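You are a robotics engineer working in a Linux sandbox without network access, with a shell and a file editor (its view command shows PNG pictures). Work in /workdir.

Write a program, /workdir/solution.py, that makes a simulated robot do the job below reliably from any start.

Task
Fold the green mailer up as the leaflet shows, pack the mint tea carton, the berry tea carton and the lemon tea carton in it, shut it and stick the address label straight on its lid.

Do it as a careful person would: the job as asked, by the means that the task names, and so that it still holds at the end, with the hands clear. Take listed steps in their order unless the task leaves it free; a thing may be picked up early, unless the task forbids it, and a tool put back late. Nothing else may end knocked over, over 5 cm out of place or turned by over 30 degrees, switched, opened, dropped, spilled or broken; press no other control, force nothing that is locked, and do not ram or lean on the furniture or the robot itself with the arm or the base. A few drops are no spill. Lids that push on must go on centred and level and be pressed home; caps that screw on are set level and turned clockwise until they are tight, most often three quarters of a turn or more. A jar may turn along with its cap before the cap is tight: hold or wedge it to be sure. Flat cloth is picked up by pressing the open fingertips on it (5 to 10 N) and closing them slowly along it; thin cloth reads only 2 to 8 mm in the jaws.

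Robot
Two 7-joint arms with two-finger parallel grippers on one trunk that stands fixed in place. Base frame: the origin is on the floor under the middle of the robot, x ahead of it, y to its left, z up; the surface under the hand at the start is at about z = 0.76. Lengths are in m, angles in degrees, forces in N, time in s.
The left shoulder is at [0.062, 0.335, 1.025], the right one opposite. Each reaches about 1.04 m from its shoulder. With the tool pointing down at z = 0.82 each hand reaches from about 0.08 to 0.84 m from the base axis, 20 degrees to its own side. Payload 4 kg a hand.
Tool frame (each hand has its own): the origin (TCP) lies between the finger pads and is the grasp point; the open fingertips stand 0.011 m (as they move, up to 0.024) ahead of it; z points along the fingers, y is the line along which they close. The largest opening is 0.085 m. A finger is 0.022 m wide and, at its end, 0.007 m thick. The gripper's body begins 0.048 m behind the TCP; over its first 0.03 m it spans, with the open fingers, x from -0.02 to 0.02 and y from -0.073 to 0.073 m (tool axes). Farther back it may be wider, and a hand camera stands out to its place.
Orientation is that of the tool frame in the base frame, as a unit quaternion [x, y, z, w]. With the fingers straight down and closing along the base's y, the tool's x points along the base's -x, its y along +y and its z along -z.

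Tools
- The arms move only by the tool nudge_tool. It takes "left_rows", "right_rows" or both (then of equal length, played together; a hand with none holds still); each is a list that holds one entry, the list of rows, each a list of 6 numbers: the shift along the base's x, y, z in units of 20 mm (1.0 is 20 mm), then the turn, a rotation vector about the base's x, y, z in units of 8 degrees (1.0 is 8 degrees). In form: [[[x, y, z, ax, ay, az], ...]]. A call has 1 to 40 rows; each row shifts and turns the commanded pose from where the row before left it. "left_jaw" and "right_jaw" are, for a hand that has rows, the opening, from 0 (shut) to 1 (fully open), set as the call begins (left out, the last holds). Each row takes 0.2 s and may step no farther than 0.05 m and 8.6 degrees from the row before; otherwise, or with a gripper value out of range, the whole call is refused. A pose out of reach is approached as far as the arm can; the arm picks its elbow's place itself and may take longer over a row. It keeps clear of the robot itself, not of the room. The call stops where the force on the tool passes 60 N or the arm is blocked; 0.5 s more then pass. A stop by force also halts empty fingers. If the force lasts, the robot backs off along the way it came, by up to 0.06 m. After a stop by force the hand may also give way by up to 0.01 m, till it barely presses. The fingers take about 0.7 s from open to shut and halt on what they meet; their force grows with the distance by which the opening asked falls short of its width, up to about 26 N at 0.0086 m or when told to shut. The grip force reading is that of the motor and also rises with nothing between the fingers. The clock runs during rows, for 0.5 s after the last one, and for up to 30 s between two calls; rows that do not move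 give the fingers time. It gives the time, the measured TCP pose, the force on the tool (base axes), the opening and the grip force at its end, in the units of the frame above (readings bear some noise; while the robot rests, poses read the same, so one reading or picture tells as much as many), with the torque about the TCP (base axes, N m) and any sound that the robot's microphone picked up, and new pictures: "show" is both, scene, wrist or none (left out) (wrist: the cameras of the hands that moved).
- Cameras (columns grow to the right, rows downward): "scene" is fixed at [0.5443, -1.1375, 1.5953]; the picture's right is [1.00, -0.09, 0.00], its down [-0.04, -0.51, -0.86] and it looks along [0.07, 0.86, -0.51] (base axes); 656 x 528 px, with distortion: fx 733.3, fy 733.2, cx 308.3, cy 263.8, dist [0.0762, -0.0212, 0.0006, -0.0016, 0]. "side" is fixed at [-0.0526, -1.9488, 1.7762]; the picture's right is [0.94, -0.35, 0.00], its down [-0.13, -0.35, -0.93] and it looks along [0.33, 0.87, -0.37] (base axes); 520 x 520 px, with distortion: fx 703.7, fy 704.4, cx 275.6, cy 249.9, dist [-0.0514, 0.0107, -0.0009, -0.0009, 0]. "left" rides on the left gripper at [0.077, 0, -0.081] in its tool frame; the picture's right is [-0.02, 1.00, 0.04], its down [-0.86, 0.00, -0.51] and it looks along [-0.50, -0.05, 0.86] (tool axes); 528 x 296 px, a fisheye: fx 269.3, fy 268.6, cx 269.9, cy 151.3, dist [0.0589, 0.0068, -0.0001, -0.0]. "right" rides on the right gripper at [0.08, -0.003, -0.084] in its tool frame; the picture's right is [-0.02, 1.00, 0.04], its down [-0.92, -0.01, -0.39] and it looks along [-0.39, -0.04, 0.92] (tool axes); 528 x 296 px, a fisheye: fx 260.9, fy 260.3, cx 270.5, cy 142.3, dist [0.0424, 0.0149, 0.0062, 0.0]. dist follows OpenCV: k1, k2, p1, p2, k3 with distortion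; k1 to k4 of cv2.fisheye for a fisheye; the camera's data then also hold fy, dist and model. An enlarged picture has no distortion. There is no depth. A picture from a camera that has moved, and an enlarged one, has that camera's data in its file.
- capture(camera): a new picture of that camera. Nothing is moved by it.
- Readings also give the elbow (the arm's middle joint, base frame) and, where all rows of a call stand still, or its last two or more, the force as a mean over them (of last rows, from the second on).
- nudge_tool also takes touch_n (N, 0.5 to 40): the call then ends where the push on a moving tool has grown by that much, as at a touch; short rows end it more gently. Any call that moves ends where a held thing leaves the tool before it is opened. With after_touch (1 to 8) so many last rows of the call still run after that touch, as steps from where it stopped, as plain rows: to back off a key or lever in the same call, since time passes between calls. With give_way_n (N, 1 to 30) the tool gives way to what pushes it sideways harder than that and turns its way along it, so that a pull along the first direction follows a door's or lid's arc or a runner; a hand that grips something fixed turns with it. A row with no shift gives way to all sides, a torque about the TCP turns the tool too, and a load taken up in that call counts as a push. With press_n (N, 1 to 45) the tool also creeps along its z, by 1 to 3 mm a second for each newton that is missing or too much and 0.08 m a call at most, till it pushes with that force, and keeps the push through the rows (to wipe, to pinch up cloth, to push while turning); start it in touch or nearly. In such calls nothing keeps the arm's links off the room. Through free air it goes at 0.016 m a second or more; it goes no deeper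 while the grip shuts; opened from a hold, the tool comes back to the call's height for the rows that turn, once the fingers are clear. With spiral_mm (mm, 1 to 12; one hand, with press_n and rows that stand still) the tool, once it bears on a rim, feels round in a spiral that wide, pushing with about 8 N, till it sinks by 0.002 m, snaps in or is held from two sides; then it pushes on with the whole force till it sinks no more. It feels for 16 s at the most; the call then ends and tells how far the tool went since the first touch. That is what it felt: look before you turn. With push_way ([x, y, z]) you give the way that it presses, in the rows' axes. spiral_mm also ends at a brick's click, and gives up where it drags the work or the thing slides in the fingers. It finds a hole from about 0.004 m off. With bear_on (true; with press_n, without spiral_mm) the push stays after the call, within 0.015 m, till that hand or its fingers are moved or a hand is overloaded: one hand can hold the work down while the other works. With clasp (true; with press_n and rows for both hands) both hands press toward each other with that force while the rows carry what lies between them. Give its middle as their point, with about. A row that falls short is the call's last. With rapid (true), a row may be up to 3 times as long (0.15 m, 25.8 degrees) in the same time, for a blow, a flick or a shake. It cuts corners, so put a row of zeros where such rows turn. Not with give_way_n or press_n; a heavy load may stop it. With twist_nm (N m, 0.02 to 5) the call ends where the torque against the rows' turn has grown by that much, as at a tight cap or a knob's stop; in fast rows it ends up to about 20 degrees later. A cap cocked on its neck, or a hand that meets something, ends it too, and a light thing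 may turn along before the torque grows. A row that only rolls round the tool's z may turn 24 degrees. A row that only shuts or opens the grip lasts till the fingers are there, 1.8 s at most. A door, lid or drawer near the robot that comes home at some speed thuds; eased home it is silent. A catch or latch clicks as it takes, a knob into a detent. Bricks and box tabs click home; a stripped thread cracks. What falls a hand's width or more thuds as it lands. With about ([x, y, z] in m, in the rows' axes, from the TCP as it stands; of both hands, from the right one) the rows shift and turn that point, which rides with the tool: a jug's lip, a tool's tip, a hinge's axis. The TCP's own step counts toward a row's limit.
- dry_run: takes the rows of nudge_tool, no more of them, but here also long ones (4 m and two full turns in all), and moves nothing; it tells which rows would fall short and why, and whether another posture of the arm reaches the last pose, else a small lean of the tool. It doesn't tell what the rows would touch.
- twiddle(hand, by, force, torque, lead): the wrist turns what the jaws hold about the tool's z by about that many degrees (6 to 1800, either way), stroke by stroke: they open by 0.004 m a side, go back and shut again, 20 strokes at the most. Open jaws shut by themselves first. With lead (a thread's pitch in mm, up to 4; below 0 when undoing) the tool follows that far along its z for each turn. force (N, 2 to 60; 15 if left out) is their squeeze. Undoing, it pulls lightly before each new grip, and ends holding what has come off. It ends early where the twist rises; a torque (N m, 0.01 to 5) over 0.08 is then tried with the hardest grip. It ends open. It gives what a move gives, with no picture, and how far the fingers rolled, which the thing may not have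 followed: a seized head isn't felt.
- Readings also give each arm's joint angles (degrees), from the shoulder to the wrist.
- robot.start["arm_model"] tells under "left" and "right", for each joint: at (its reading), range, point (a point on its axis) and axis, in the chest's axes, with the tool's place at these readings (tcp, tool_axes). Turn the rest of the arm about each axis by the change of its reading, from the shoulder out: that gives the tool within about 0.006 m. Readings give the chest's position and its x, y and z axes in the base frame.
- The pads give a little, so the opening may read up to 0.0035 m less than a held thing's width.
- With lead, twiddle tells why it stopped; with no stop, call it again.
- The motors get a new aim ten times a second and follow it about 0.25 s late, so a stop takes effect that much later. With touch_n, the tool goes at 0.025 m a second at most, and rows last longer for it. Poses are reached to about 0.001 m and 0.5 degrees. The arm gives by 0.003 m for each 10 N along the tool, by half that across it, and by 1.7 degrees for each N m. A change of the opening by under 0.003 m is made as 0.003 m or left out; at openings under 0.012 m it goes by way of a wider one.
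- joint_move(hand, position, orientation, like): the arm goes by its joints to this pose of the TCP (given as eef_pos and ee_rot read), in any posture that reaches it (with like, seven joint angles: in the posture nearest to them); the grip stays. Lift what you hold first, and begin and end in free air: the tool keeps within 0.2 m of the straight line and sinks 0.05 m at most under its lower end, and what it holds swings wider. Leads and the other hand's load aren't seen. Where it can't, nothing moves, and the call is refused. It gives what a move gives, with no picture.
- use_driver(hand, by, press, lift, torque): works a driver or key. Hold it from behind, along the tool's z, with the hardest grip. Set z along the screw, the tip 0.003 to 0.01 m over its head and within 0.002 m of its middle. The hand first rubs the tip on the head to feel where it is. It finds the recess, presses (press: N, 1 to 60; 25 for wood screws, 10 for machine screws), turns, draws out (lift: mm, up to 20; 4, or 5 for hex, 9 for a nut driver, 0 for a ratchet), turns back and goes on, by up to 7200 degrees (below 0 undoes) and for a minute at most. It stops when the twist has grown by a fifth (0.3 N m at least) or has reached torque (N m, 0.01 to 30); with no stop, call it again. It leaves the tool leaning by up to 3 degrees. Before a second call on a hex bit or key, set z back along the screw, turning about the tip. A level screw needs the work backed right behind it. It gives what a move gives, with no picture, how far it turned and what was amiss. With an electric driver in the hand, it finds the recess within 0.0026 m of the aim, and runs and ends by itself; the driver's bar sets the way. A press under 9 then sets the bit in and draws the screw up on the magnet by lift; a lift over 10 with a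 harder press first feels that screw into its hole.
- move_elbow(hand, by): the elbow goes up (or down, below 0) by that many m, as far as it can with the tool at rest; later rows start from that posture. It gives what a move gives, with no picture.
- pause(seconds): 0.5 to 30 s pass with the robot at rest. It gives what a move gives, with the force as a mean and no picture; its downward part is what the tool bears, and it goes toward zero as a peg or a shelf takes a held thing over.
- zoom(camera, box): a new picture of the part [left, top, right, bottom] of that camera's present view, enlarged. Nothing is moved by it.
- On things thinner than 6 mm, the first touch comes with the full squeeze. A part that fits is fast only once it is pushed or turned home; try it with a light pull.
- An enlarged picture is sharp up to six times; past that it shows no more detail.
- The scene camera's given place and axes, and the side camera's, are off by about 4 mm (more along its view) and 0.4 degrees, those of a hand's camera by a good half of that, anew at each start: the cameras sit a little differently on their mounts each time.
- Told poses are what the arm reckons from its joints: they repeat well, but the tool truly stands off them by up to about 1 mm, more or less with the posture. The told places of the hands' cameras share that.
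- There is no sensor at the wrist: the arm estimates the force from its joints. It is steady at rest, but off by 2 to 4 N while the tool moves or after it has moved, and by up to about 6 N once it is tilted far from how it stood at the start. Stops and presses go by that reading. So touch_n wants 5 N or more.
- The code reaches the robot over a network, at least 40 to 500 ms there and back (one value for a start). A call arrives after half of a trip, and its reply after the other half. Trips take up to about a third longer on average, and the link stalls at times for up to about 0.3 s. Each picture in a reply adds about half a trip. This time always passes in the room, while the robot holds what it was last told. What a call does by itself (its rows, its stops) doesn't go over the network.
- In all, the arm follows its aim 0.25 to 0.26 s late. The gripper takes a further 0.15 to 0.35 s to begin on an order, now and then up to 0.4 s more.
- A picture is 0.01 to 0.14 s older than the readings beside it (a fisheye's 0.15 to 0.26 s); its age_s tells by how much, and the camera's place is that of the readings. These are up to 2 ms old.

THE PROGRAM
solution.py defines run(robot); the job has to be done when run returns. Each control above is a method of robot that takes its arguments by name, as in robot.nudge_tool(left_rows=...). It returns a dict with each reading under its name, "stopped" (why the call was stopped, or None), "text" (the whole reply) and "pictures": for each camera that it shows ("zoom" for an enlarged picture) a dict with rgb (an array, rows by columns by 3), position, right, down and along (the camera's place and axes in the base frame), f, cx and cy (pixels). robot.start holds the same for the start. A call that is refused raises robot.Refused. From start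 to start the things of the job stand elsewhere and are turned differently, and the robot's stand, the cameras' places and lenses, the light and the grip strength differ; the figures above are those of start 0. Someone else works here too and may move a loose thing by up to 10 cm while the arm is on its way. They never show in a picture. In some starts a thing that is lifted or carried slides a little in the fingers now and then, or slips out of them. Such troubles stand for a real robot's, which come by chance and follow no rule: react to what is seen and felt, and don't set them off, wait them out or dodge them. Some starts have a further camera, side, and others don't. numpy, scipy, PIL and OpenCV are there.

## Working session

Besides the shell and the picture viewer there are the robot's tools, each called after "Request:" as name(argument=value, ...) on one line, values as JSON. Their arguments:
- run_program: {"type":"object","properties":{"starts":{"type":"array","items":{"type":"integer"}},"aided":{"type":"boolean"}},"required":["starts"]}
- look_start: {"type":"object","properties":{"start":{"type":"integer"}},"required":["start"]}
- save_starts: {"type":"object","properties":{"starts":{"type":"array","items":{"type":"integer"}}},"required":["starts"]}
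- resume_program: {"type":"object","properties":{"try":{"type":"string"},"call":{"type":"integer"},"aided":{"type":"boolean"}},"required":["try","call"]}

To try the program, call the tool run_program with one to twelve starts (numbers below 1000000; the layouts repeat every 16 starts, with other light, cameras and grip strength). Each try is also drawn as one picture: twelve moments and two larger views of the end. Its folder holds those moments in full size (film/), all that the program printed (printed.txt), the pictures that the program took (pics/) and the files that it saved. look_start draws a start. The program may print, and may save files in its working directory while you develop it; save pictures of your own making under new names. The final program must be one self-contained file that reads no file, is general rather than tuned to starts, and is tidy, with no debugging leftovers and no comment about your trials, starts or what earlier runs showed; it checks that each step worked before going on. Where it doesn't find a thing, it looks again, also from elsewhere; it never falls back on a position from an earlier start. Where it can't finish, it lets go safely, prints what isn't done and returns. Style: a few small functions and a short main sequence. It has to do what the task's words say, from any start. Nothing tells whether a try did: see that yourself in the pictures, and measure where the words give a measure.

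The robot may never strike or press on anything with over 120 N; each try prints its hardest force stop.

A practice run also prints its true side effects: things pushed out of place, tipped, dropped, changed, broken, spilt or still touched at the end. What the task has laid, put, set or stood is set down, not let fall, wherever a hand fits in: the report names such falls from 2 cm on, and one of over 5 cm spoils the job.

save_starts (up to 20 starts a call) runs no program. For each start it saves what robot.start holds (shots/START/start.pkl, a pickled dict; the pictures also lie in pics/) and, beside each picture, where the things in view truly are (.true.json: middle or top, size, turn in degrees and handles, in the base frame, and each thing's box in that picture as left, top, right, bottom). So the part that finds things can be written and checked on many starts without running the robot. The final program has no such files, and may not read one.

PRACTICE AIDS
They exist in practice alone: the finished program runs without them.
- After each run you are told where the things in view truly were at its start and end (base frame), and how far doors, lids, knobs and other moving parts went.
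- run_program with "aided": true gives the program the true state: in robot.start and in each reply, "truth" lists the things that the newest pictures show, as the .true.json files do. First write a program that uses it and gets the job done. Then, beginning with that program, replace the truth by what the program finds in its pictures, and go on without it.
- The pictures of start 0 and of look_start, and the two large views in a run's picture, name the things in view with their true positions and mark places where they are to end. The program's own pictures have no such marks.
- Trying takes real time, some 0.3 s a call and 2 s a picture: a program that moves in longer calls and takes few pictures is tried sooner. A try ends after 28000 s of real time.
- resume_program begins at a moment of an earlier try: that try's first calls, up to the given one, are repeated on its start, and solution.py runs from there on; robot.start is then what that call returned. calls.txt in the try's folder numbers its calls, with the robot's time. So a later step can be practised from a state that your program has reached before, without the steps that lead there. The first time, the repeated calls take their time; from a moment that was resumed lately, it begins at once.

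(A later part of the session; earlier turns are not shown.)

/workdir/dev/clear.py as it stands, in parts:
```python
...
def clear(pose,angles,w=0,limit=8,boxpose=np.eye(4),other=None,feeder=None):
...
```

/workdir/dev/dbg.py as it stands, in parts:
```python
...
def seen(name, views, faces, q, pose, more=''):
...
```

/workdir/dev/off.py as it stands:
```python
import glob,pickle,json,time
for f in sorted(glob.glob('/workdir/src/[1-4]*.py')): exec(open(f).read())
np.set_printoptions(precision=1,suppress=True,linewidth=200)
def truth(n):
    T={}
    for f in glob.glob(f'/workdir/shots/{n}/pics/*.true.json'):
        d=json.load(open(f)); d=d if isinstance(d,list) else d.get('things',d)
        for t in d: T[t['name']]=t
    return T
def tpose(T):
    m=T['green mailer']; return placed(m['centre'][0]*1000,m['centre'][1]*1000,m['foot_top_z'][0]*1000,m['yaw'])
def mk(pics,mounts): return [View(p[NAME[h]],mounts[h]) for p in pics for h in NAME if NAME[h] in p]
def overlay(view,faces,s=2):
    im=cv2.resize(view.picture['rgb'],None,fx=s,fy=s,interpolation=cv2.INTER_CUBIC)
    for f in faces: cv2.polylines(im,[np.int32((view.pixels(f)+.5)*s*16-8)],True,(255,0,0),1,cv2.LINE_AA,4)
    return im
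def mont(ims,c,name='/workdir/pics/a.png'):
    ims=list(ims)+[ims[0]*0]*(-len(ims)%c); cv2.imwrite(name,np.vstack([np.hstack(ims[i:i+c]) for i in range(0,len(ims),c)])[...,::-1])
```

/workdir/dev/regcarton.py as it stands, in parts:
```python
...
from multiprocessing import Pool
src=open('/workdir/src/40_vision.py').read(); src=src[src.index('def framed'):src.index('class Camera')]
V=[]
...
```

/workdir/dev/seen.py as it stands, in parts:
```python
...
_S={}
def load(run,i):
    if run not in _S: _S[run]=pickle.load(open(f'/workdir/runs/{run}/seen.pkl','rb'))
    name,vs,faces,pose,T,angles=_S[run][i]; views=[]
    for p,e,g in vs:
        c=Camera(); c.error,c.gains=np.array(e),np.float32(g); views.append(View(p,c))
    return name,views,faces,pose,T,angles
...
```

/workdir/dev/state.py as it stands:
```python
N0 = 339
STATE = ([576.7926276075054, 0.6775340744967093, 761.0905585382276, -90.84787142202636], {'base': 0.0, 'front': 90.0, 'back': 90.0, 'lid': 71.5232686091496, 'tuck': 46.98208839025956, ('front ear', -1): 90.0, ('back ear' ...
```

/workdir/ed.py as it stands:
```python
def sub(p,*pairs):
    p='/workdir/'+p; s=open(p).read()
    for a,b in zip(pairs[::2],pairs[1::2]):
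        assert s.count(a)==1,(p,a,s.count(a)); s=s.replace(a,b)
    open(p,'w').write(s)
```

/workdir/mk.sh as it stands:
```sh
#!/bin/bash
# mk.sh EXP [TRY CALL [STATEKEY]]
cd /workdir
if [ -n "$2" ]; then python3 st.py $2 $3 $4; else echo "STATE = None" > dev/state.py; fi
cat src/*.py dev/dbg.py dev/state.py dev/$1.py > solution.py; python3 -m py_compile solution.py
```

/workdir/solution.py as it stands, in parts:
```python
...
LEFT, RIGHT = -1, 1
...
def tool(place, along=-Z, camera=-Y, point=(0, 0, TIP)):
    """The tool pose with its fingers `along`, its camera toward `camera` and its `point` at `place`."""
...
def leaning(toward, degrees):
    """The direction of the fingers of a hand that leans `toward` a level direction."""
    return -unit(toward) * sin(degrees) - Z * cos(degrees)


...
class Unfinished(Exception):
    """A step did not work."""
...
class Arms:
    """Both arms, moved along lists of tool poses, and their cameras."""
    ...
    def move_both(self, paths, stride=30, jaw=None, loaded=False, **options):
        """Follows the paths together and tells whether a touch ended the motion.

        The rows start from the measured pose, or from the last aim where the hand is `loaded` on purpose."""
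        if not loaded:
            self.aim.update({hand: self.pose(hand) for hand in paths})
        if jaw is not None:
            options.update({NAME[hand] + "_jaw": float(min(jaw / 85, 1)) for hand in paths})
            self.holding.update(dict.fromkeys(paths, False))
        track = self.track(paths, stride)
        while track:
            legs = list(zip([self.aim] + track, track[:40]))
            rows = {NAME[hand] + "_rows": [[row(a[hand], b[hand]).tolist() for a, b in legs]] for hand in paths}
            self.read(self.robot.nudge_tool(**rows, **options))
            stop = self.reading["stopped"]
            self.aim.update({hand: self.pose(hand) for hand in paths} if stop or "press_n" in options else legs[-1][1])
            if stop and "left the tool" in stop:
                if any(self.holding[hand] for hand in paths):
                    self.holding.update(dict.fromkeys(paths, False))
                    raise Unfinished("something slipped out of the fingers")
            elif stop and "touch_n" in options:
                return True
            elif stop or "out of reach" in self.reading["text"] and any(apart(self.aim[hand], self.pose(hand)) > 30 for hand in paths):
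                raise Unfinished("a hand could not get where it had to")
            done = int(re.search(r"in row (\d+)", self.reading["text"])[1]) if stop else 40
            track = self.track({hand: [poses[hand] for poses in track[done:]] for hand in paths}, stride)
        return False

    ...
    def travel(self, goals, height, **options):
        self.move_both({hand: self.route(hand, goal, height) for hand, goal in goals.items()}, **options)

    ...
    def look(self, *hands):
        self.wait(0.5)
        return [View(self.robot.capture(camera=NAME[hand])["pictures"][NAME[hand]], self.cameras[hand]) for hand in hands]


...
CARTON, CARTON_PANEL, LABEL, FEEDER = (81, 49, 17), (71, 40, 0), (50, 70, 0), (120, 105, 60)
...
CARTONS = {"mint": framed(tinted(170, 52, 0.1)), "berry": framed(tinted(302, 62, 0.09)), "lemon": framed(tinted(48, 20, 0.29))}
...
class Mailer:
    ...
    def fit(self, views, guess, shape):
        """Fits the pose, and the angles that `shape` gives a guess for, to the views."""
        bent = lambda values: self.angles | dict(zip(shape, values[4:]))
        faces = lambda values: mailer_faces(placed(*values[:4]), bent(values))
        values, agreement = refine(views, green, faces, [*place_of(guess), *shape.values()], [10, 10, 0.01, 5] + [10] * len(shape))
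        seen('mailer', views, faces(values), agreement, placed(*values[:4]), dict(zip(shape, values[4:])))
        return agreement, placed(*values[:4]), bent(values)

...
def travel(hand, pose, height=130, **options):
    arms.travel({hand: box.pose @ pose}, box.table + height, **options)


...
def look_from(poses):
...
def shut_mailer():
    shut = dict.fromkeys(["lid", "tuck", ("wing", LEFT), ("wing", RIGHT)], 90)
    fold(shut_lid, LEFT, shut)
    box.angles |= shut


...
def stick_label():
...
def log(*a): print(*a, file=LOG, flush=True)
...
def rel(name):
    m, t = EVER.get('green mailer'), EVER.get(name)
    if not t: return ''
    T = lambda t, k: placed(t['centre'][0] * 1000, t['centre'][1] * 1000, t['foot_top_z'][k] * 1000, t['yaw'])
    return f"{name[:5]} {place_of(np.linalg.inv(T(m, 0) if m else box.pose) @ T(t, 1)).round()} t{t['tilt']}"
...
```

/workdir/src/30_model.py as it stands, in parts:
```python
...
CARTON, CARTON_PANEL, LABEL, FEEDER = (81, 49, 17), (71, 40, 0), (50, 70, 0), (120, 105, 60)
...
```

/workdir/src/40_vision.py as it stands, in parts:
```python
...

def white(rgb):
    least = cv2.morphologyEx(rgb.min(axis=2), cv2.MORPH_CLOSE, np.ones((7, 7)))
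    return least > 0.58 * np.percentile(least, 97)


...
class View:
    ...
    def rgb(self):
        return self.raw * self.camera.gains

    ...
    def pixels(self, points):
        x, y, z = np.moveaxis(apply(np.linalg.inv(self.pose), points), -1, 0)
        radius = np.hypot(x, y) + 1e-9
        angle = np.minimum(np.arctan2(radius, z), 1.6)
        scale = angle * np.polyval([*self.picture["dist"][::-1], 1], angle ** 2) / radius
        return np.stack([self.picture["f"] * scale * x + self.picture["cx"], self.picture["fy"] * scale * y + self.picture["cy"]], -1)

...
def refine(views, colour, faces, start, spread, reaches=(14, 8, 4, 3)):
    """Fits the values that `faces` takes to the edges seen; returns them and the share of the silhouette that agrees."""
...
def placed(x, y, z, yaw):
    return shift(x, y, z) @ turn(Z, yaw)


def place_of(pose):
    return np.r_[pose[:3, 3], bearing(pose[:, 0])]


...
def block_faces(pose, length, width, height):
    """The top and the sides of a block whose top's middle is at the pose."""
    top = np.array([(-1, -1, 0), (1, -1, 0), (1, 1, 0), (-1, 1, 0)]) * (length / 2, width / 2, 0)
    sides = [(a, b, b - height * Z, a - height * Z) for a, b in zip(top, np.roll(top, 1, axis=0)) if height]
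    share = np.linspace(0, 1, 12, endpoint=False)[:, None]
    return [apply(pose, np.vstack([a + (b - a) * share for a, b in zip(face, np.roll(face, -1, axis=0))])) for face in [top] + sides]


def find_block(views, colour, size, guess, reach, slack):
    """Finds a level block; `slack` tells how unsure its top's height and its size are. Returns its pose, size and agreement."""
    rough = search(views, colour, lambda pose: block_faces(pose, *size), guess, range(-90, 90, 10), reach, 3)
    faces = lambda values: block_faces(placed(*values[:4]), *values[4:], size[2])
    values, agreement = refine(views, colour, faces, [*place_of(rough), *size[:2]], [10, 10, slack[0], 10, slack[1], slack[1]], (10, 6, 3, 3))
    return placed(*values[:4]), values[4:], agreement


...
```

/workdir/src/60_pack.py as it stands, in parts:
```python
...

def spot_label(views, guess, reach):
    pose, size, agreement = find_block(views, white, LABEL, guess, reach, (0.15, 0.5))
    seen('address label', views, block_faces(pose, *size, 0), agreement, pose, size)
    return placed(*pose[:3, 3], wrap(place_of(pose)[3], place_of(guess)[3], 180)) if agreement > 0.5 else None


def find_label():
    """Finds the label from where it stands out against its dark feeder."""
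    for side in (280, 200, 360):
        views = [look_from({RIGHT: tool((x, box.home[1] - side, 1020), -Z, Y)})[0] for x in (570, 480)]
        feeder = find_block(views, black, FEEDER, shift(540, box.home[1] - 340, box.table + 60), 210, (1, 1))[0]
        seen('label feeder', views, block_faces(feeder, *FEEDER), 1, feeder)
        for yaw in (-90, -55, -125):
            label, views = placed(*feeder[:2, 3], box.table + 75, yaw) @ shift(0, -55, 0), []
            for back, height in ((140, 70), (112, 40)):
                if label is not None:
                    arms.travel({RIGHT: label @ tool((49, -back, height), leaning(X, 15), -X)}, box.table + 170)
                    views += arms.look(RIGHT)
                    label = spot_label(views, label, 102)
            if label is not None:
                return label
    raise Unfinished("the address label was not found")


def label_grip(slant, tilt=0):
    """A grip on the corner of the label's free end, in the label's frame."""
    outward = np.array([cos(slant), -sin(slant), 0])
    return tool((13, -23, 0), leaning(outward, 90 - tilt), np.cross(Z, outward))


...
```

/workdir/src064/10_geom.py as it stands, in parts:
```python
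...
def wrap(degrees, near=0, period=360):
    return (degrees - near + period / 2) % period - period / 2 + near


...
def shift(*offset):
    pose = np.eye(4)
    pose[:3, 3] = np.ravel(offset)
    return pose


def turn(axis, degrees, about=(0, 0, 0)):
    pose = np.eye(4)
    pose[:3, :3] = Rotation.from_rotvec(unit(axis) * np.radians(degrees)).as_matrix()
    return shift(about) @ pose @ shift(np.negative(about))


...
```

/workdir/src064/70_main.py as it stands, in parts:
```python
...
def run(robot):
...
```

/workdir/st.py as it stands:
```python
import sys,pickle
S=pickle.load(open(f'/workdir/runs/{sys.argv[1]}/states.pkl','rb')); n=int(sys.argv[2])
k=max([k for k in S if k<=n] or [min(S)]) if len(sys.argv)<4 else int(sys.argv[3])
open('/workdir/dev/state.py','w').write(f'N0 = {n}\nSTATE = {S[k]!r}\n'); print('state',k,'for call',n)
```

```bash
cd /workdir && cat > dev/x22.py <<'EOF'
LAST = ['']
_read = Arms.read
def read(self, reply):
    _read(self, reply)
    m = spy.truth.get('green mailer')
    s = ' '.join(rel(n + ' tea carton')[6:] for n in CARTONS) + (f" t{m['tilt']}" if m else '')
    if s != LAST[0]: log('      ', spy.n, s, m and m['centre']); LAST[0] = s
Arms.read = read
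def main():
    for c in ('scene', 'right', 'left'):
        spy.capture(camera=c)
        if 'lemon tea carton' in spy.truth and 'green mailer' in spy.truth: break
    log(list(spy.truth))
    shut_mailer()
    stick_label()
EOF
./mk.sh x22 064_start10013 308 && sed -i 's/track\[:40\]/track[:8]/; s/if stop else 40/if stop else 8/' solution.py && python3 -m py_compile solution.py && grep -n "track\[:8\]\|else 8$" solution.py
```

```text
state 308 for call 308
163:            legs = list(zip([self.aim] + track, track[:8]))
176:            done = int(re.search(r"in row (\d+)", self.reading["text"])[1]) if stop else 8
```

Request:
resume_program(try="064_start10013", call=308, aided=true)

```text
start 10013: the program ran to its end; ended at 1047 s after 167 calls; force stops 0; side effects: none; picture: runs/070_start10013/film.png
truly, at the start (base frame, m): green mailer middle [0.501, 0.053, 0.753], turned -137.0 degrees; mint tea carton middle [0.571, 0.385, 0.768], turned -148.0 degrees; green mailer inside top [0.503, 0.05, 0.754], turned -137.0 degrees; berry tea carton middle [0.478, 0.403, 0.768], turned -99.0 degrees; lemon tea carton middle [0.404, 0.407, 0.768], turned -129.0 degrees; address label middle [0.494, -0.385, 0.827], turned -51.0 degrees; tea carton board middle [0.486, 0.392, 0.756], turned -95.0 degrees; water jug middle [0.647, 0.623, 0.856], turned 173.0 degrees; kettle lid middle [0.862, 0.52, 0.966], turned to -0.0 degrees (shut 0.0, open 82.0); milk jug middle [0.799, 0.324, 0.801], turned -123.0 degrees; kettle middle [0.834, 0.523, 0.865], turned 174.0 degrees; green mailer right outer wall middle [0.411, -0.03, 0.753], turned to -0.0 degrees (shut 90.0, open 0.0); green mailer right wall top middle [0.383, -0.055, 0.753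], turned to 0.0 degrees (shut 90.0, open 0.0); green mailer left front ear middle [0.522, 0.191, 0.753], turned to -0.0 degrees (shut 90.0, open 0.0); green mailer right front ear middle [0.362, 0.043, 0.753], turned to -0.0 degrees (shut 90.0, open 0.0); green mailer left inner wall middle [0.645, 0.186, 0.753], turned to 0.0 degrees (shut 90.0, open 0.0)
truly, at the end (base frame, m): green mailer middle [0.579, -0.001, 0.753], turned -91.0 degrees; mint tea carton middle [0.584, -0.002, 0.763], turned 179.0 degrees; green mailer inside top [0.583, -0.001, 0.754], turned -91.0 degrees; berry tea carton middle [0.583, -0.002, 0.78], turned 178.0 degrees; lemon tea carton middle [0.581, -0.001, 0.797], turned 178.0 degrees; address label middle [0.58, -0.022, 0.82], turned -92.0 degrees; green mailer left wall top middle [0.58, 0.085, 0.821], turned to 83.0 degrees (shut 90.0, open 0.0); green mailer right wall top middle [0.578, -0.086, 0.821], turned to 84.4 degrees (shut 90.0, open 0.0); green mailer left lid wing middle [0.582, 0.077, 0.794], turned to 89.1 degrees (shut 90.0, open 0.0); green mailer right lid wing middle [0.579, -0.078, 0.793], turned to 88.1 degrees (shut 90.0, open 0.0); green mailer left outer wall middle [0.581, 0.088, 0.787], turned to 89.6 degrees (shut 90.0, open 0.0); green mailer right outer wall middle [0.577, -0.089, 0.787], turned to 89.7 degrees (shut 90.0, open 0.0); green mailer left front ear middle [0.55, 0.085, 0.786], turned to 89.5 degrees (shut 90.0, open 0.0); green mailer left inner wall middle [0.58, 0.081, 0.788], turned to 96.4 degrees (shut 90.0, open 0.0); green mailer right inner wall middle [0.578, -0.082, 0.788], turned to 95.9 degrees (shut 90.0, open 0.0); green mailer right front ear middle [0.547, -0.085, 0.786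], turned to 89.5 degrees (shut 90.0, open 0.0)
truly, parts that move: kettle lid turns from 0 (shut) to 82 (open) degrees: -0 at the start, -0 to -0 on the way, -0 at the end; green mailer right outer wall turns from 90 (shut) to 0 (open) degrees: -0 at the start, -0 to 89.7 on the way, 89.7 at the end; green mailer right wall top turns from 90 (shut) to 0 (open) degrees: 0 at the start, 0 to 98 on the way, 84.4 at the end; green mailer left front ear turns from 90 (shut) to 0 (open) degrees: -0 at the start, -18.3 to 150.7 on the way, 89.5 at the end; green mailer right front ear turns from 90 (shut) to 0 (open) degrees: -0 at the start, -18.3 to 149.8 on the way, 89.5 at the end; green mailer left inner wall turns from 90 (shut) to 0 (open) degrees: 0 at the start, 0 to 103.1 on the way, 96.4 at the end; green mailer right lid wing turns from 90 (shut) to 0 (open) degrees: 0 at the start, -1.4 to 92.8 on the way, 88.1 at the end; green mailer left outer wall turns from 90 (shut) to 0 (open) degrees: -0 at the start, -0 to 90.3 on the way, 89.6 at the end
```

```bash
cd /workdir && cut -c1-190 runs/070_start10013/log.txt | head -90
```

```text
['green mailer', 'mint tea carton', 'green mailer inside', 'berry tea carton', 'lemon tea carton', 'address label', 'green mailer right lid wing', 'green mailer left lid wing', 'green mailer
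       310 [  1.   6.  21. -90.] t0 [  2.   5.  38. -90.] t0 [  2.   5.  55. -90.] t0 t0 [0.516, 0.001, 0.753]
#317 taken r F(1,-2,-3) e(-1,-0,-0) w2.9 box(0,-0,2,0,t0) B=89 lid=-27 
       318 [  2.   6.  21. -90.] t0 [  3.   5.  38. -90.] t0 [  2.   5.  56. -90.] t0 t0 [0.517, 0.0, 0.753]
#318 lid r F(-1,-2,-5) e(-0,0,1) w3.2 box(1,1,2,0,t0) B=90 lid=-9 
       322 [  1.   5.  21. -90.] t0 [  2.   5.  38. -90.] t0 [  1.   5.  55. -90.] t0 t0 [0.509, -0.005, 0.753]
       323 [  1.   6.  21. -91.] t0 [  2.   6.  38. -91.] t0 [  2.   5.  55. -91.] t0 t0 [0.508, -0.006, 0.753]
#323 tuck l F(3,2,4) e(1,2,2) w0.0 box(7,-8,2,7,t0) B=91 lid=-9 Rw=6 tuck=80 
       324 [  1.   6.  21. -90.] t0 [  1.   5.  38. -90.] t0 [  1.   5.  55. -90.] t0 t0 [0.508, -0.006, 0.753]
       325 [  1.   5.  21. -91.] t0 [  2.   5.  39. -90.] t0 [  1.   4.  56. -91.] t0 t0 [0.516, -0.002, 0.754]
       326 [  1.   5.  21. -91.] t0 [  2.   5.  39. -91.] t0 [  1.   4.  56. -91.] t0 t0 [0.516, -0.002, 0.754]
#326 free l F(-1,-1,-0) e(-2,-2,-2) w0.0 box(3,-0,3,1,t0) B=91 F=89 lid=-10 tuck=47 
       327 [  1.   5.  21. -91.] t0 [  2.   5.  39. -91.] t0 [  1.   5.  56. -91.] t0 t0 [0.516, -0.002, 0.754]
       328 [  1.   6.  21. -91.] t0 [  2.   5.  39. -91.] t0 [  1.   5.  56. -91.] t0 t0 [0.516, -0.002, 0.754]
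       332 [  1.   5.  22. -90.] t1 [  2.   5.  39. -90.] t1 [  1.   4.  56. -90.] t1 t1 [0.517, -0.001, 0.754]
#332 taken l F(1,-3,-1) e(0,-0,0) w3.2 box(2,1,3,0,t1) B=91 lid=-10 tuck=47 
       333 [  1.   5.  21. -91.] t0 [  2.   4.  38. -91.] t0 [  2.   4.  55. -91.] t0 t0 [0.518, 0.0, 0.753]
       334 [  2.   5.  21. -91.] t0 [  2.   4.  38. -91.] t0 [  2.   4.  55. -91.] t0 t0 [0.518, 0.0, 0.753]
       336 [  1.   5.  21. -91.] t0 [  2.   4.  38. -91.] t0 [  2.   4.  55. -91.] t0 t0 [0.518, 0.0, 0.753]
       339 [  1.   5.  21. -91.] t0 [  2.   4.  38. -90.] t0 [  1.   4.  55. -91.] t0 t0 [0.517, 0.0, 0.753]
#339 taken r F(0,1,-3) e(0,0,-1) w2.9 box(1,1,2,0,t0) lid=-10 tuck=47 
       340 [  2.   5.  21. -91.] t0 [  2.   5.  38. -90.] t0 [  2.   4.  55. -91.] t0 t0 [0.517, 0.001, 0.753]
       341 [  1.   6.  21. -91.] t0 [  2.   5.  38. -90.] t0 [  1.   5.  55. -91.] t0 t0 [0.517, 0.0, 0.753]
#341 elbows r F(-1,1,-1) e(0,0,-0) w2.9 box(1,1,2,0,t0) lid=-10 tuck=47 
       342 [  1.   6.  21. -90.] t0 [  1.   5.  38. -90.] t0 [  1.   5.  55. -90.] t0 t0 [0.517, 0.0, 0.753]
       343 [  1.   6.  21. -90.] t0 [  2.   6.  38. -90.] t0 [  1.   5.  55. -90.] t0 t0 [0.517, 0.0, 0.753]
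       344 [  1.   5.  21. -91.] t0 [  1.   5.  38. -91.] t0 [  1.   4.  55. -91.] t0 t0 [0.518, -0.001, 0.753]
#344 wings r F(0,-2,-0) e(-0,0,-1) w2.9 box(2,2,2,1,t0) Lw=90 Rw=92 tuck=47 
       345 [  1.   6.  26. -90.] t4 [  2.   6.  44. -90.] t4 [  1.   7.  61. -90.] t4 t4 [0.57, -0.003, 0.757]
       346 [  1.   5.  22. -91.] t1 [  1.   4.  39. -90.] t1 [  1.   3.  57. -91.] t1 t1 [0.577, -0.004, 0.754]
       347 [  0.   5.  23. -91.] t1 [  1.   4.  40. -91.] t1 [  0.   2.  57. -91.] t1 t1 [0.577, -0.004, 0.755]
#347 wings r F(0,-2,-1) e(0,-0,1) w3.2 box(4,2,4,1,t1) Lw=89 Rw=93  lj7=-172 rj7=-170
       348 [  1.   5.  24. -90.] t2 [  1.   4.  41. -91.] t2 [  0.   1.  58. -91.] t2 t2 [0.58, -0.001, 0.755]
       349 [  1.   4.  24. -91.] t2 [  1.   3.  41. -91.] t2 [  1.   0.  58. -91.] t2 t2 [0.581, -0.001, 0.755]
#349 free l F(3,0,1) e(0,0,-0) w18.0 box(1,6,4,0,t2) Lw=88 lid=45 Rw=91 tuck=47  lj4=138 lj7=-176 rj7=-170
       352 [  1.   4.  24. -91.] t2 [  1.   3.  41. -91.] t2 [  1.   0.  58. -92.] t2 t2 [0.581, -0.001, 0.755]
#354 astride l F(-1,-1,-1) e(1,1,0) w50.0 box(1,4,4,0,t2) F=90 Lw=88 lid=45 Rw=91 tuck=47  rj7=-170
       355 [  1.   5.  21. -90.] t0 [  1.   4.  38. -91.] t0 [ -0.   2.  55. -91.] t0 t0 [0.58, -0.001, 0.753]
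       356 [  2.   5.  21. -90.] t0 [  2.   4.  38. -91.] t0 [  1.   2.  55. -91.] t0 t0 [0.579, 0.0, 0.753]
#356 free r F(-2,-1,-2) e(-0,0,0) w18.0 box(0,2,2,-1,t0) F=90 Lw=88 lid=41 Rw=88 tuck=47  rj4=138 rj7=-175
#361 pinned [83.6 13.4 71.8] r F(0,3,29) e(0,0,0) w0.0 box(0,2,2,-1,t0) B=91 Lw=88 lid=41 Rw=88 tuck=47 
#364 in l F(2,-2,1) e(0,-0,0) w51.1 box(0,2,2,-1,t0) F=90 Lw=89 lid=63 Rw=89 tuck=106 
#366 down l F(0,0,2) e(-0,1,0) w50.4 box(0,2,2,-1,t0) F=89 lid=85 Rw=88 tuck=94 
#367 pressed [ -0.5 -24.4  66.9] l F(4,2,13) e(0,0,0) w51.5 box(0,2,2,-1,t0) F=89 lid=91 Rw=88 tuck=88 
#379 [0] see mailer q=0.94 [578.2  -0.7 750.9 -91.3] err [ 0.7 -0.8 -0.1 -0.3] tilt 0 tuck=84 Lw=90 Rw=90 lid=84 | Lw=89 Rw=88
#379 [1] see mailer q=0.80 [578.5  -0.8 750.9 -91.4] err [ 0.9 -0.5 -0.1 -0.4] tilt 0 tuck=69 Lw=65 Rw=65 lid=85 | Lw=89 Rw=88
#379 [2] see mailer q=0.66 [578.1  -0.5 750.9 -91.3] err [ 0.6 -0.9 -0.1 -0.3] tilt 0 tuck=45 Lw=48 Rw=48 lid=19 | Lw=89 Rw=88
#391 [3] see label f q=1.00 [352.2 -34.6  60.8  39.6] err [  0.1   4.9 -14.3  -0.7] tilt 0 size 120x118 
#395 [4] see address q=0.57 [282.1  19.9  75.   37.4] err [-17.6 140.1  -1.1  -2.9] tilt 0 size 50x70 [50. 70.]
#399 [5] see address q=0.51 [385.9 -74.4  75.   40. ] err [ 0.7  1.1 -1.1 -0.3] tilt 0 size 50x70 [50. 70.]
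#403 pre r F(-1,-2,-3) e(0,-1,-0) w22.3 box(-1,1,2,0,t0) F=89 Lw=89 lid=91 tuck=88 
#406 gripped r F(-0,-1,2) e(-1,-1,2) w0.4 box(-1,1,2,0,t0) F=89 Lw=89 lid=91 tuck=88 
#408 peeled r F(-2,-1,-3) e(0,1,-3) w0.4 box(-1,1,2,0,t0) F=89 Lw=89 lid=91 tuck=88 
#412 [6] see mailer q=0.94 [578.8   0.3 750.9 -91.4] err [-0.3 -0.2 -0.1 -0.4] tilt 0  | F=89 Lw=89 lid=91 tuck=88
#415 shown r F(-1,-1,-3) e(0,-1,-0) w0.4 box(0,0,2,0,t0) B=91 F=89 lid=91 Rw=88 tuck=88  rj4=138
#419 [7] see address q=0.85 [17.8  3.7 94.2  2.6] err [ -0.4   0.1 -12.9  -0.8] tilt 29 size 50x70 [ 0.9  3.  -0.2  2.2]
#420 laid r F(-1,-0,-2) e(1,0,0) w0.4 box(0,0,2,0,t0) B=91 F=89 lid=91 Rw=88 tuck=88  rj4=138 rj5=-169
#424 pressed l F(1,1,12) e(0,0,0) w0.0 box(0,0,2,0,t0) B=91 F=89 lid=92 Rw=88 tuck=88  rj4=138 rj5=-169
#429 out r F(-4,-1,-1) e(1,1,-0) w7.9 box(0,0,2,0,t0) B=91 Lw=89 lid=92 Rw=88 tuck=88  rj4=142
       446 [  1.   5.  21. -90.] t0 [  1.   4.  38. -91.] t0 [ -0.   2.  55. -91.] t0 t0 [0.579, -0.001, 0.753]
   ! 465 nudge_tool ['right hand out of reach, approached as far as the arm can: row 6 (row 6: joint 5, 7 at its end (1 is at the shoulder); short by 0.001 m and 8.0 degree']
   ! 466 nudge_tool ['right hand out of reach, approached as far as the arm can: row 1 (row 1: joint 5, 7 at its end (1 is at the shoulder); short by 0.001 m and 8.0 degree']
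#471 [8] see mailer q=0.97 [578.4  -1.  750.9 -91.4] err [-0.  -0.6 -0.1 -0.4] tilt 0  | Lw=89 Rw=88
#474 [9] see address q=0.99 [21.8  2.  70.   0.3] err [ 0.8 -0.1 -1.1  0.9] tilt 3 size 50x70 [50.1 70.1]
RESULT mint  [  1.   5.  21. -90.] t0 berry [  1.   4.  38. -91.] t0 lemon [ -0.   2.  55. -91.] t0 addre [21.  1. 71. -1.] t3 B=91 F=89 Lw=89 lid=92 Rw=88 tuck=88
```

```bash
cd /workdir && cat dev/seen.py && python3 dev/seen.py 1.0 070s10013:3 070s10013:4 070s10013:5
```

```text
exec(open('/workdir/dev/off.py').read())
_S={}
def load(run,i):
    if run not in _S: _S[run]=pickle.load(open(f'/workdir/runs/{run}/seen.pkl','rb'))
    name,vs,faces,pose,T,angles=_S[run][i]; views=[]
    for p,e,g in vs:
        c=Camera(); c.error,c.gains=np.array(e),np.float32(g); views.append(View(p,c))
    return name,views,faces,pose,T,angles
if __name__=='__main__' and 'seen.py' in __import__('sys').argv[0]:
    import sys; ims=[]
    for a in sys.argv[2:]:
        run,i=a.split(':'); name,views,faces,*_=load(run.replace('s','_start'),int(i)); ims+=[overlay(v,faces,float(sys.argv[1])) for v in views]
    mont(ims,2)
```

View /workdir/pics/a.png

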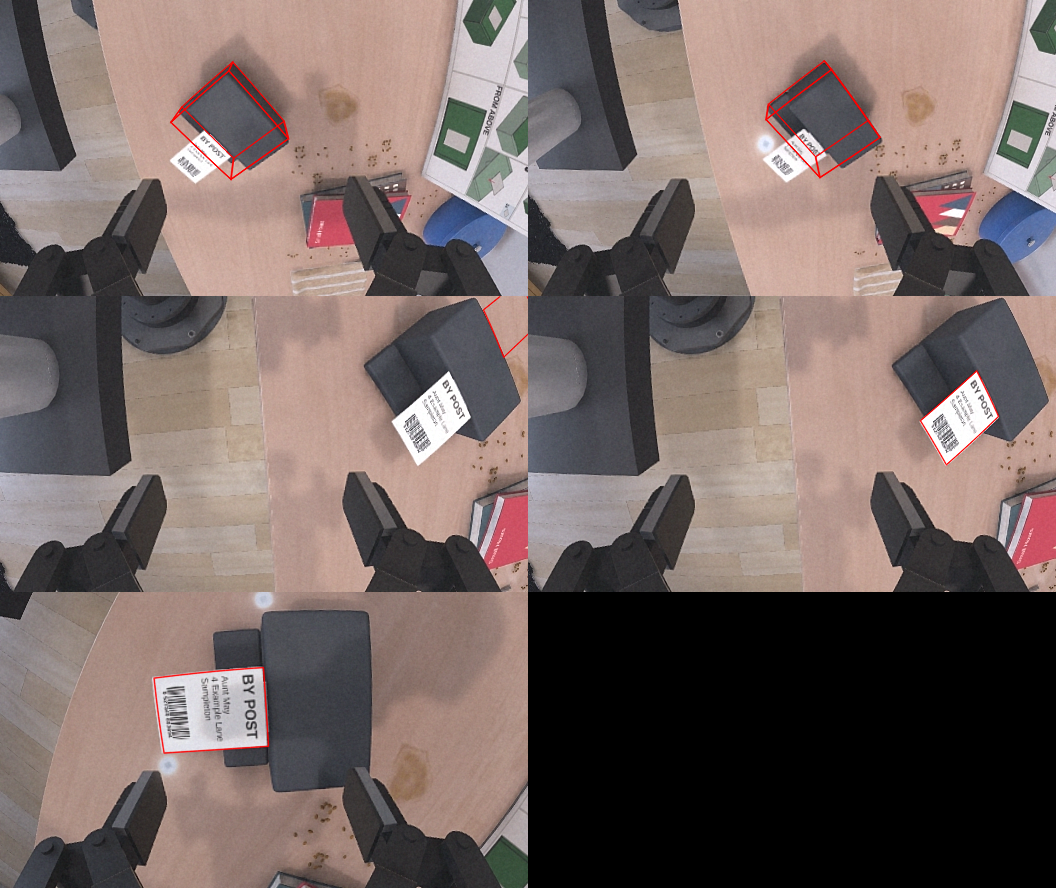

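```bash
cd /workdir; cat dev/off.py | head -30; cat > dev/evallabel.py <<'EOF'
exec(open('/workdir/dev/seen.py').read())
import os,sys,re
from multiprocessing import Pool
def closed(rgb): return cv2.morphologyEx(rgb.min(axis=2), cv2.MORPH_CLOSE, np.ones((7, 7)))
def mix(lo, hi, w):
    def f(rgb):
        least = closed(rgb); a, b = np.percentile(least, (lo, hi)); return least > a + w * (b - a)
    return f
def pale(k, lo, hi, w):
    def f(rgb):
        least = cv2.morphologyEx((1 + k) * rgb.min(axis=2) - k * rgb.max(axis=2), cv2.MORPH_CLOSE, np.ones((7, 7))); a, b = np.percentile(least, (lo, hi)); return least > a + w * (b - a)
    return f
V = eval(sys.argv[1])
def job(run):
    out=[]; S=pickle.load(open(f'/workdir/runs/{run}/seen.pkl','rb')); Q={int(m[1]):float(m[2]) for m in re.finditer(r'\[(\d+)\] see .*? q=([\d.]+)',open(f'/workdir/runs/{run}/log.txt').read())}
    boxes=[s[3] for s in S if s[0]=='mailer']
    at=[i for i,s in enumerate(S) if s[0]=='address label' and np.linalg.norm((s[3]-boxes[-1])[:2,3])>120]
    good=[i for i in at if Q[i]>.5 and len(S[i][1])==2]
    if not good: return out
    ref=S[good[-1]][3]
    for i,s in enumerate(S):
        if s[0] not in('address label','label feeder'): continue
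        name,views,faces,pose,T,ang=load(run,i)
        kind='top' if name=='label feeder' else 'close' if i in at else 'hand' if len(views)==1 else 'lid'
        R=ref if kind in('top','close') else pose
        if kind in ('top','close'):
            vis=lambda v:(lambda px: px.min()>3 and px[:,0].max()<524 and px[:,1].max()<215)(v.pixels(block_faces(R,*LABEL)[0]))
            views=[v for v in views if vis(v)]
            if not views: continue
        r=[]
        for w in V:
            if kind=='hand':
                f=lambda values: block_faces(R@placed(2,-2,0,2)@placed(*values),*LABEL); val,q=refine(views,w,f,np.zeros(4),[5,5,1,8]); p=R@placed(2,-2,0,2)@placed(*val)
            else: p,size,q=find_block(views,w,LABEL,R@shift(8,45 if kind=='top' else 11,0)@turn(Z,24),72 if kind=='top' else 60,(.15,.5))
            e=place_of(np.linalg.inv(R)@p); r.append((q,np.hypot(*e[:2]),abs(wrap(e[3],0,180))))
        out.append((kind,run[:3]+'s'+run[9:]+':%d'%i,r))
    _S.clear(); return out
runs=[os.path.basename(d) for d in sorted(glob.glob('/workdir/runs/0[5-9]*_start*')) if os.path.basename(d)>='056' and os.path.exists(d+'/seen.pkl') and 'see address' in open(d+'/log.txt').read()]
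R=sum(Pool(2).map(job,runs),[]); np.set_printoptions(precision=2)
for kind in('top','close','hand','lid'):
    K=[x for x in R if x[0]==kind]; print(kind,len(K))
    for k in range(len(V)):
        A=np.array([r[k] for _,_,r in K]); bad=[f'{n} {r[k][0]:.2f} {r[k][1]:.0f}' for _,n,r in K if r[k][0]<.6 or r[k][1]>6]
        print(' ',k,'q',np.percentile(A[:,0],[0,10,50]),'err',np.percentile(A[:,1],[50,90,100]),'ang',np.percentile(A[:,2],[50,90,100]),len(bad),bad[:3])
EOF
timeout 570 python3 dev/evallabel.py "[white, mix(85,99.7,.4), pale(1,85,99.7,.4), pale(1,85,99.7,.3), pale(2,85,99.7,.4)]"
```

```text
import glob,pickle,json,time
for f in sorted(glob.glob('/workdir/src/[1-4]*.py')): exec(open(f).read())
np.set_printoptions(precision=1,suppress=True,linewidth=200)
def truth(n):
    T={}
    for f in glob.glob(f'/workdir/shots/{n}/pics/*.true.json'):
        d=json.load(open(f)); d=d if isinstance(d,list) else d.get('things',d)
        for t in d: T[t['name']]=t
    return T
def tpose(T):
    m=T['green mailer']; return placed(m['centre'][0]*1000,m['centre'][1]*1000,m['foot_top_z'][0]*1000,m['yaw'])
def mk(pics,mounts): return [View(p[NAME[h]],mounts[h]) for p in pics for h in NAME if NAME[h] in p]
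def overlay(view,faces,s=2):
    im=cv2.resize(view.picture['rgb'],None,fx=s,fy=s,interpolation=cv2.INTER_CUBIC)
    for f in faces: cv2.polylines(im,[np.int32((view.pixels(f)+.5)*s*16-8)],True,(255,0,0),1,cv2.LINE_AA,4)
    return im
def mont(ims,c,name='/workdir/pics/a.png'):
    ims=list(ims)+[ims[0]*0]*(-len(ims)%c); cv2.imwrite(name,np.vstack([np.hstack(ims[i:i+c]) for i in range(0,len(ims),c)])[...,::-1])
top 16
  0 q [0.24 0.38 0.51] err [  1.14  15.07 118.77] ang [ 0.45 81.22 89.72] 15 ['057s18:36 0.58 1', '057s25:42 0.49 1', '057s30:36 0.42 1']
  1 q [0.6  0.84 0.97] err [1.17 2.32 2.98] ang [0.08 0.22 0.25] 0 []
  2 q [0.79 0.86 0.98] err [1.16 2.3  2.98] ang [0.06 0.21 0.27] 0 []
  3 q [0.77 0.88 0.97] err [1.09 2.39 2.99] ang [0.06 0.21 0.26] 0 []
  4 q [0.81 0.85 0.97] err [1.19 2.41 2.98] ang [0.06 0.28 0.34] 0 []
close 55
  0 q [0.51 0.63 0.96] err [0.11 0.56 1.23] ang [0.03 0.21 0.4 ] 3 ['064s10013:38 0.52 1', '070s10013:4 0.56 0', '070s10013:5 0.51 0']
  1 q [0.6  0.99 1.  ] err [0.2  0.99 1.76] ang [0.05 0.17 0.22] 0 []
  2 q [0.08 0.99 1.  ] err [ 0.18  0.98 73.43] ang [ 0.04  0.17 57.17] 2 ['062s3028:37 0.08 73', '062s3028:38 0.08 70']
  3 q [0.1 1.  1. ] err [ 0.18  0.98 76.92] ang [ 0.04  0.17 74.62] 2 ['062s3028:37 0.10 77', '062s3028:38 0.10 71']
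  4 q [0.04 0.68 1.  ] err [ 0.22  1.68 72.17] ang [ 0.05  0.22 81.89] 6 ['062s1025:40 0.06 6', '062s1025:41 0.16 20', '062s3028:37 0.19 72']
hand 30
  0 q [0.67 0.81 0.85] err [0.04 0.18 0.23] ang [0.04 0.1  0.16] 0 []
  1 q [0.   0.   0.05] err [2.83 4.37 6.7 ] ang [2.   2.67 3.66] 24 ['056s28:41 0.00 3', '057s18:40 0.27 0', '057s22:41 0.00 3']
  2 q [0.  0.  0.7] err [0.09 2.83 4.25] ang [0.08 2.   2.22] 12 ['057s22:41 0.00 3', '057s25:46 0.00 3', '062s1025:43 0.08 4']
  3 q [0.   0.15 0.76] err [0.07 0.59 4.13] ang [0.06 0.56 3.75] 5 ['057s22:41 0.02 4', '057s25:46 0.00 3', '062s3028:40 0.17 0']
  4 q [0.   0.1  0.75] err [0.06 0.24 2.83] ang [0.05 0.18 2.  ] 4 ['057s25:46 0.00 3', '062s3028:40 0.06 0', '063s9005:41 0.10 0']
lid 27
  0 q [0.71 0.82 0.99] err [0.05 0.19 0.28] ang [0.11 0.22 0.27] 0 []
  1 q [0.   0.6  0.95] err [ 0.13  3.27 56.12] ang [ 0.18  2.33 44.  ] 3 ['057s25:48 0.00 56', '062s5016:46 0.48 7', '064s10007:44 0.18 11']
  2 q [0.   0.62 0.94] err [ 0.14  2.95 24.43] ang [ 0.2   2.09 46.  ] 3 ['057s25:48 0.20 4', '062s3028:42 0.00 24', '062s5016:46 0.50 7']
  3 q [0.   0.73 0.94] err [ 0.14  1.43 13.87] ang [ 0.21  0.79 46.  ] 2 ['062s3028:42 0.00 14', '062s5016:46 0.58 7']
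  4 q [0.   0.42 0.93] err [ 0.16  4.93 24.43] ang [ 0.26  3.66 49.59] 5 ['057s30:42 0.31 4', '062s1025:45 0.17 7', '062s3028:42 0.00 24']
```

```bash
cd /workdir && python3 - <<'EOF'
from ed import sub
sub('src/40_vision.py', '''def white(rgb):
    least = cv2.morphologyEx(rgb.min(axis=2), cv2.MORPH_CLOSE, np.ones((7, 7)))
    return least > 0.58 * np.percentile(least, 97)
''', '''def whiteness(rgb):
    return cv2.morphologyEx(rgb.min(axis=2), cv2.MORPH_CLOSE, np.ones((7, 7)))


def white(rgb):
    return whiteness(rgb) > 0.58 * np.percentile(whiteness(rgb), 97)


def whitest(rgb):
    return whiteness(rgb) > np.percentile(whiteness(rgb), (85, 99.7)) @ (0.6, 0.4)
''')
s=open('src/60_pack.py').read()
a=s.index('def spot_label'); b=s.index('def label_grip')
s=s[:a]+'''def spot_label(views, guess, reach):
    fits = [find_block(views, colour, LABEL, guess, reach, (0.15, 0.5)) for colour in (white, whitest)]
    pose, _, agreement = max(fits, key=lambda fit: fit[2])
    seen('address label', views, block_faces(pose, *LABEL), agreement, pose, [round(fit[2], 2) for fit in fits])
    return placed(*pose[:3, 3], wrap(place_of(pose)[3], place_of(guess)[3], 180)) if agreement > 0.6 else None


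def find_label():
    """Finds the label from above, where it stands out of its dark feeder, and measures it from close by."""
    for side in (280, 200, 360):
        views = [look_from({RIGHT: tool((x, box.home[1] - side, 1020), -Z, Y)})[0] for x in (570, 480)]
        feeder = find_block(views, black, FEEDER, shift(540, box.home[1] - 340, box.table + 60), 210, (1, 1))[0]
        seen('label feeder', views, block_faces(feeder, *FEEDER), 1, feeder)
        label, views = spot_label(views, placed(*feeder[:2, 3], box.table + 75, -90), 102), []
        for back, height in ((140, 70), (112, 40)):
            if label is not None:
                arms.travel({RIGHT: label @ tool((49, -back, height), leaning(X, 15), -X)}, box.table + 170)
                views += arms.look(RIGHT)
                label = spot_label(views, label, 102)
        if label is not None:
            return label
    raise Unfinished("the address label was not found")


'''+s[b:]
open('src/60_pack.py','w').write(s)
EOF
cat ed.py; ./mk.sh x22 064_start10013 308 && grep -n "whitest" solution.py
```

```text
def sub(p,*pairs):
    p='/workdir/'+p; s=open(p).read()
    for a,b in zip(pairs[::2],pairs[1::2]):
        assert s.count(a)==1,(p,a,s.count(a)); s=s.replace(a,b)
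    open(p,'w').write(s)
state 308 for call 308
297:def whitest(rgb):
1205:    fits = [find_block(views, colour, LABEL, guess, reach, (0.15, 0.5)) for colour in (white, whitest)]
```

Request:
resume_program(try="064_start10013", call=308, aided=true)

```text
start 10013: the program ran to its end; ended at 1017 s after 115 calls; force stops 0; side effects: none; picture: runs/071_start10013/film.png
truly, at the start (base frame, m): green mailer middle [0.501, 0.053, 0.753], turned -137.0 degrees; mint tea carton middle [0.571, 0.385, 0.768], turned -148.0 degrees; green mailer inside top [0.503, 0.05, 0.754], turned -137.0 degrees; berry tea carton middle [0.478, 0.403, 0.768], turned -99.0 degrees; lemon tea carton middle [0.404, 0.407, 0.768], turned -129.0 degrees; address label middle [0.494, -0.385, 0.827], turned -51.0 degrees; tea carton board middle [0.486, 0.392, 0.756], turned -95.0 degrees; water jug middle [0.647, 0.623, 0.856], turned 173.0 degrees; kettle lid middle [0.862, 0.52, 0.966], turned to -0.0 degrees (shut 0.0, open 82.0); milk jug middle [0.799, 0.324, 0.801], turned -123.0 degrees; kettle middle [0.834, 0.523, 0.865], turned 174.0 degrees; green mailer right outer wall middle [0.411, -0.03, 0.753], turned to -0.0 degrees (shut 90.0, open 0.0); green mailer right wall top middle [0.383, -0.055, 0.753], turned to 0.0 degrees (shut 90.0, open 0.0); green mailer left front ear middle [0.522, 0.191, 0.753], turned to -0.0 degrees (shut 90.0, open 0.0); green mailer right front ear middle [0.362, 0.043, 0.753], turned to -0.0 degrees (shut 90.0, open 0.0); green mailer left inner wall middle [0.645, 0.186, 0.753], turned to 0.0 degrees (shut 90.0, open 0.0)
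truly, at the end (base frame, m): lemon tea carton middle [0.577, -0.001, 0.797], turned 178.0 degrees; address label middle [0.581, -0.021, 0.82], turned -91.0 degrees; green mailer left wall top middle [0.581, 0.085, 0.821], turned to 83.0 degrees (shut 90.0, open 0.0); green mailer right wall top middle [0.579, -0.085, 0.821], turned to 84.5 degrees (shut 90.0, open 0.0); green mailer left lid wing middle [0.583, 0.077, 0.794], turned to 89.1 degrees (shut 90.0, open 0.0); green mailer right lid wing middle [0.58, -0.078, 0.793], turned to 88.1 degrees (shut 90.0, open 0.0); green mailer left outer wall middle [0.581, 0.089, 0.787], turned to 89.6 degrees (shut 90.0, open 0.0); green mailer right outer wall middle [0.579, -0.088, 0.787], turned to 89.7 degrees (shut 90.0, open 0.0); green mailer left inner wall middle [0.581, 0.082, 0.788], turned to 96.4 degrees (shut 90.0, open 0.0); green mailer right inner wall middle [0.579, -0.082, 0.788], turned to 95.9 degrees (shut 90.0, open 0.0); green mailer lid middle [0.58, 0.0, 0.819], turned to 91.5 degrees (shut 90.0, open 0.0); label feeder middle [0.532, -0.355, 0.789], turned -51.0 degrees; green mailer front wall middle [0.526, 0.001, 0.787], turned to 89.3 degrees (shut 90.0, open 0.0); green mailer tuck flap middle [0.529, 0.001, 0.786], turned to 88.1 degrees (shut 90.0, open 0.0); green mailer back wall middle [0.633, -0.001, 0.787], turned to 91.0 degrees (shut 90.0, open 0.0); tea carton board middle [0.486, 0.392, 0.756], turned -95.0 degrees
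truly, parts that move: kettle lid turns from 0 (shut) to 82 (open) degrees: -0 at the start, -0 to -0 on the way, -0 at the end; green mailer right outer wall turns from 90 (shut) to 0 (open) degrees: -0 at the start, -0 to 89.8 on the way, 89.7 at the end; green mailer right wall top turns from 90 (shut) to 0 (open) degrees: 0 at the start, 0 to 84.5 on the way, 84.5 at the end; green mailer left front ear turns from 90 (shut) to 0 (open) degrees: -0 at the start, -0 to 89.5 on the way, 89.5 at the end; green mailer right front ear turns from 90 (shut) to 0 (open) degrees: -0 at the start, -0 to 89.5 on the way, 89.5 at the end; green mailer left inner wall turns from 90 (shut) to 0 (open) degrees: 0 at the start, 0 to 96.4 on the way, 96.4 at the end; green mailer right lid wing turns from 90 (shut) to 0 (open) degrees: -0.5 at the start, -0.5 to 92.4 on the way, 88.1 at the end; green mailer left lid wing turns from 90 (shut) to 0 (open) degrees: 1.1 at the start, -1.4 to 89.8 on the way, 89.1 at the end
```

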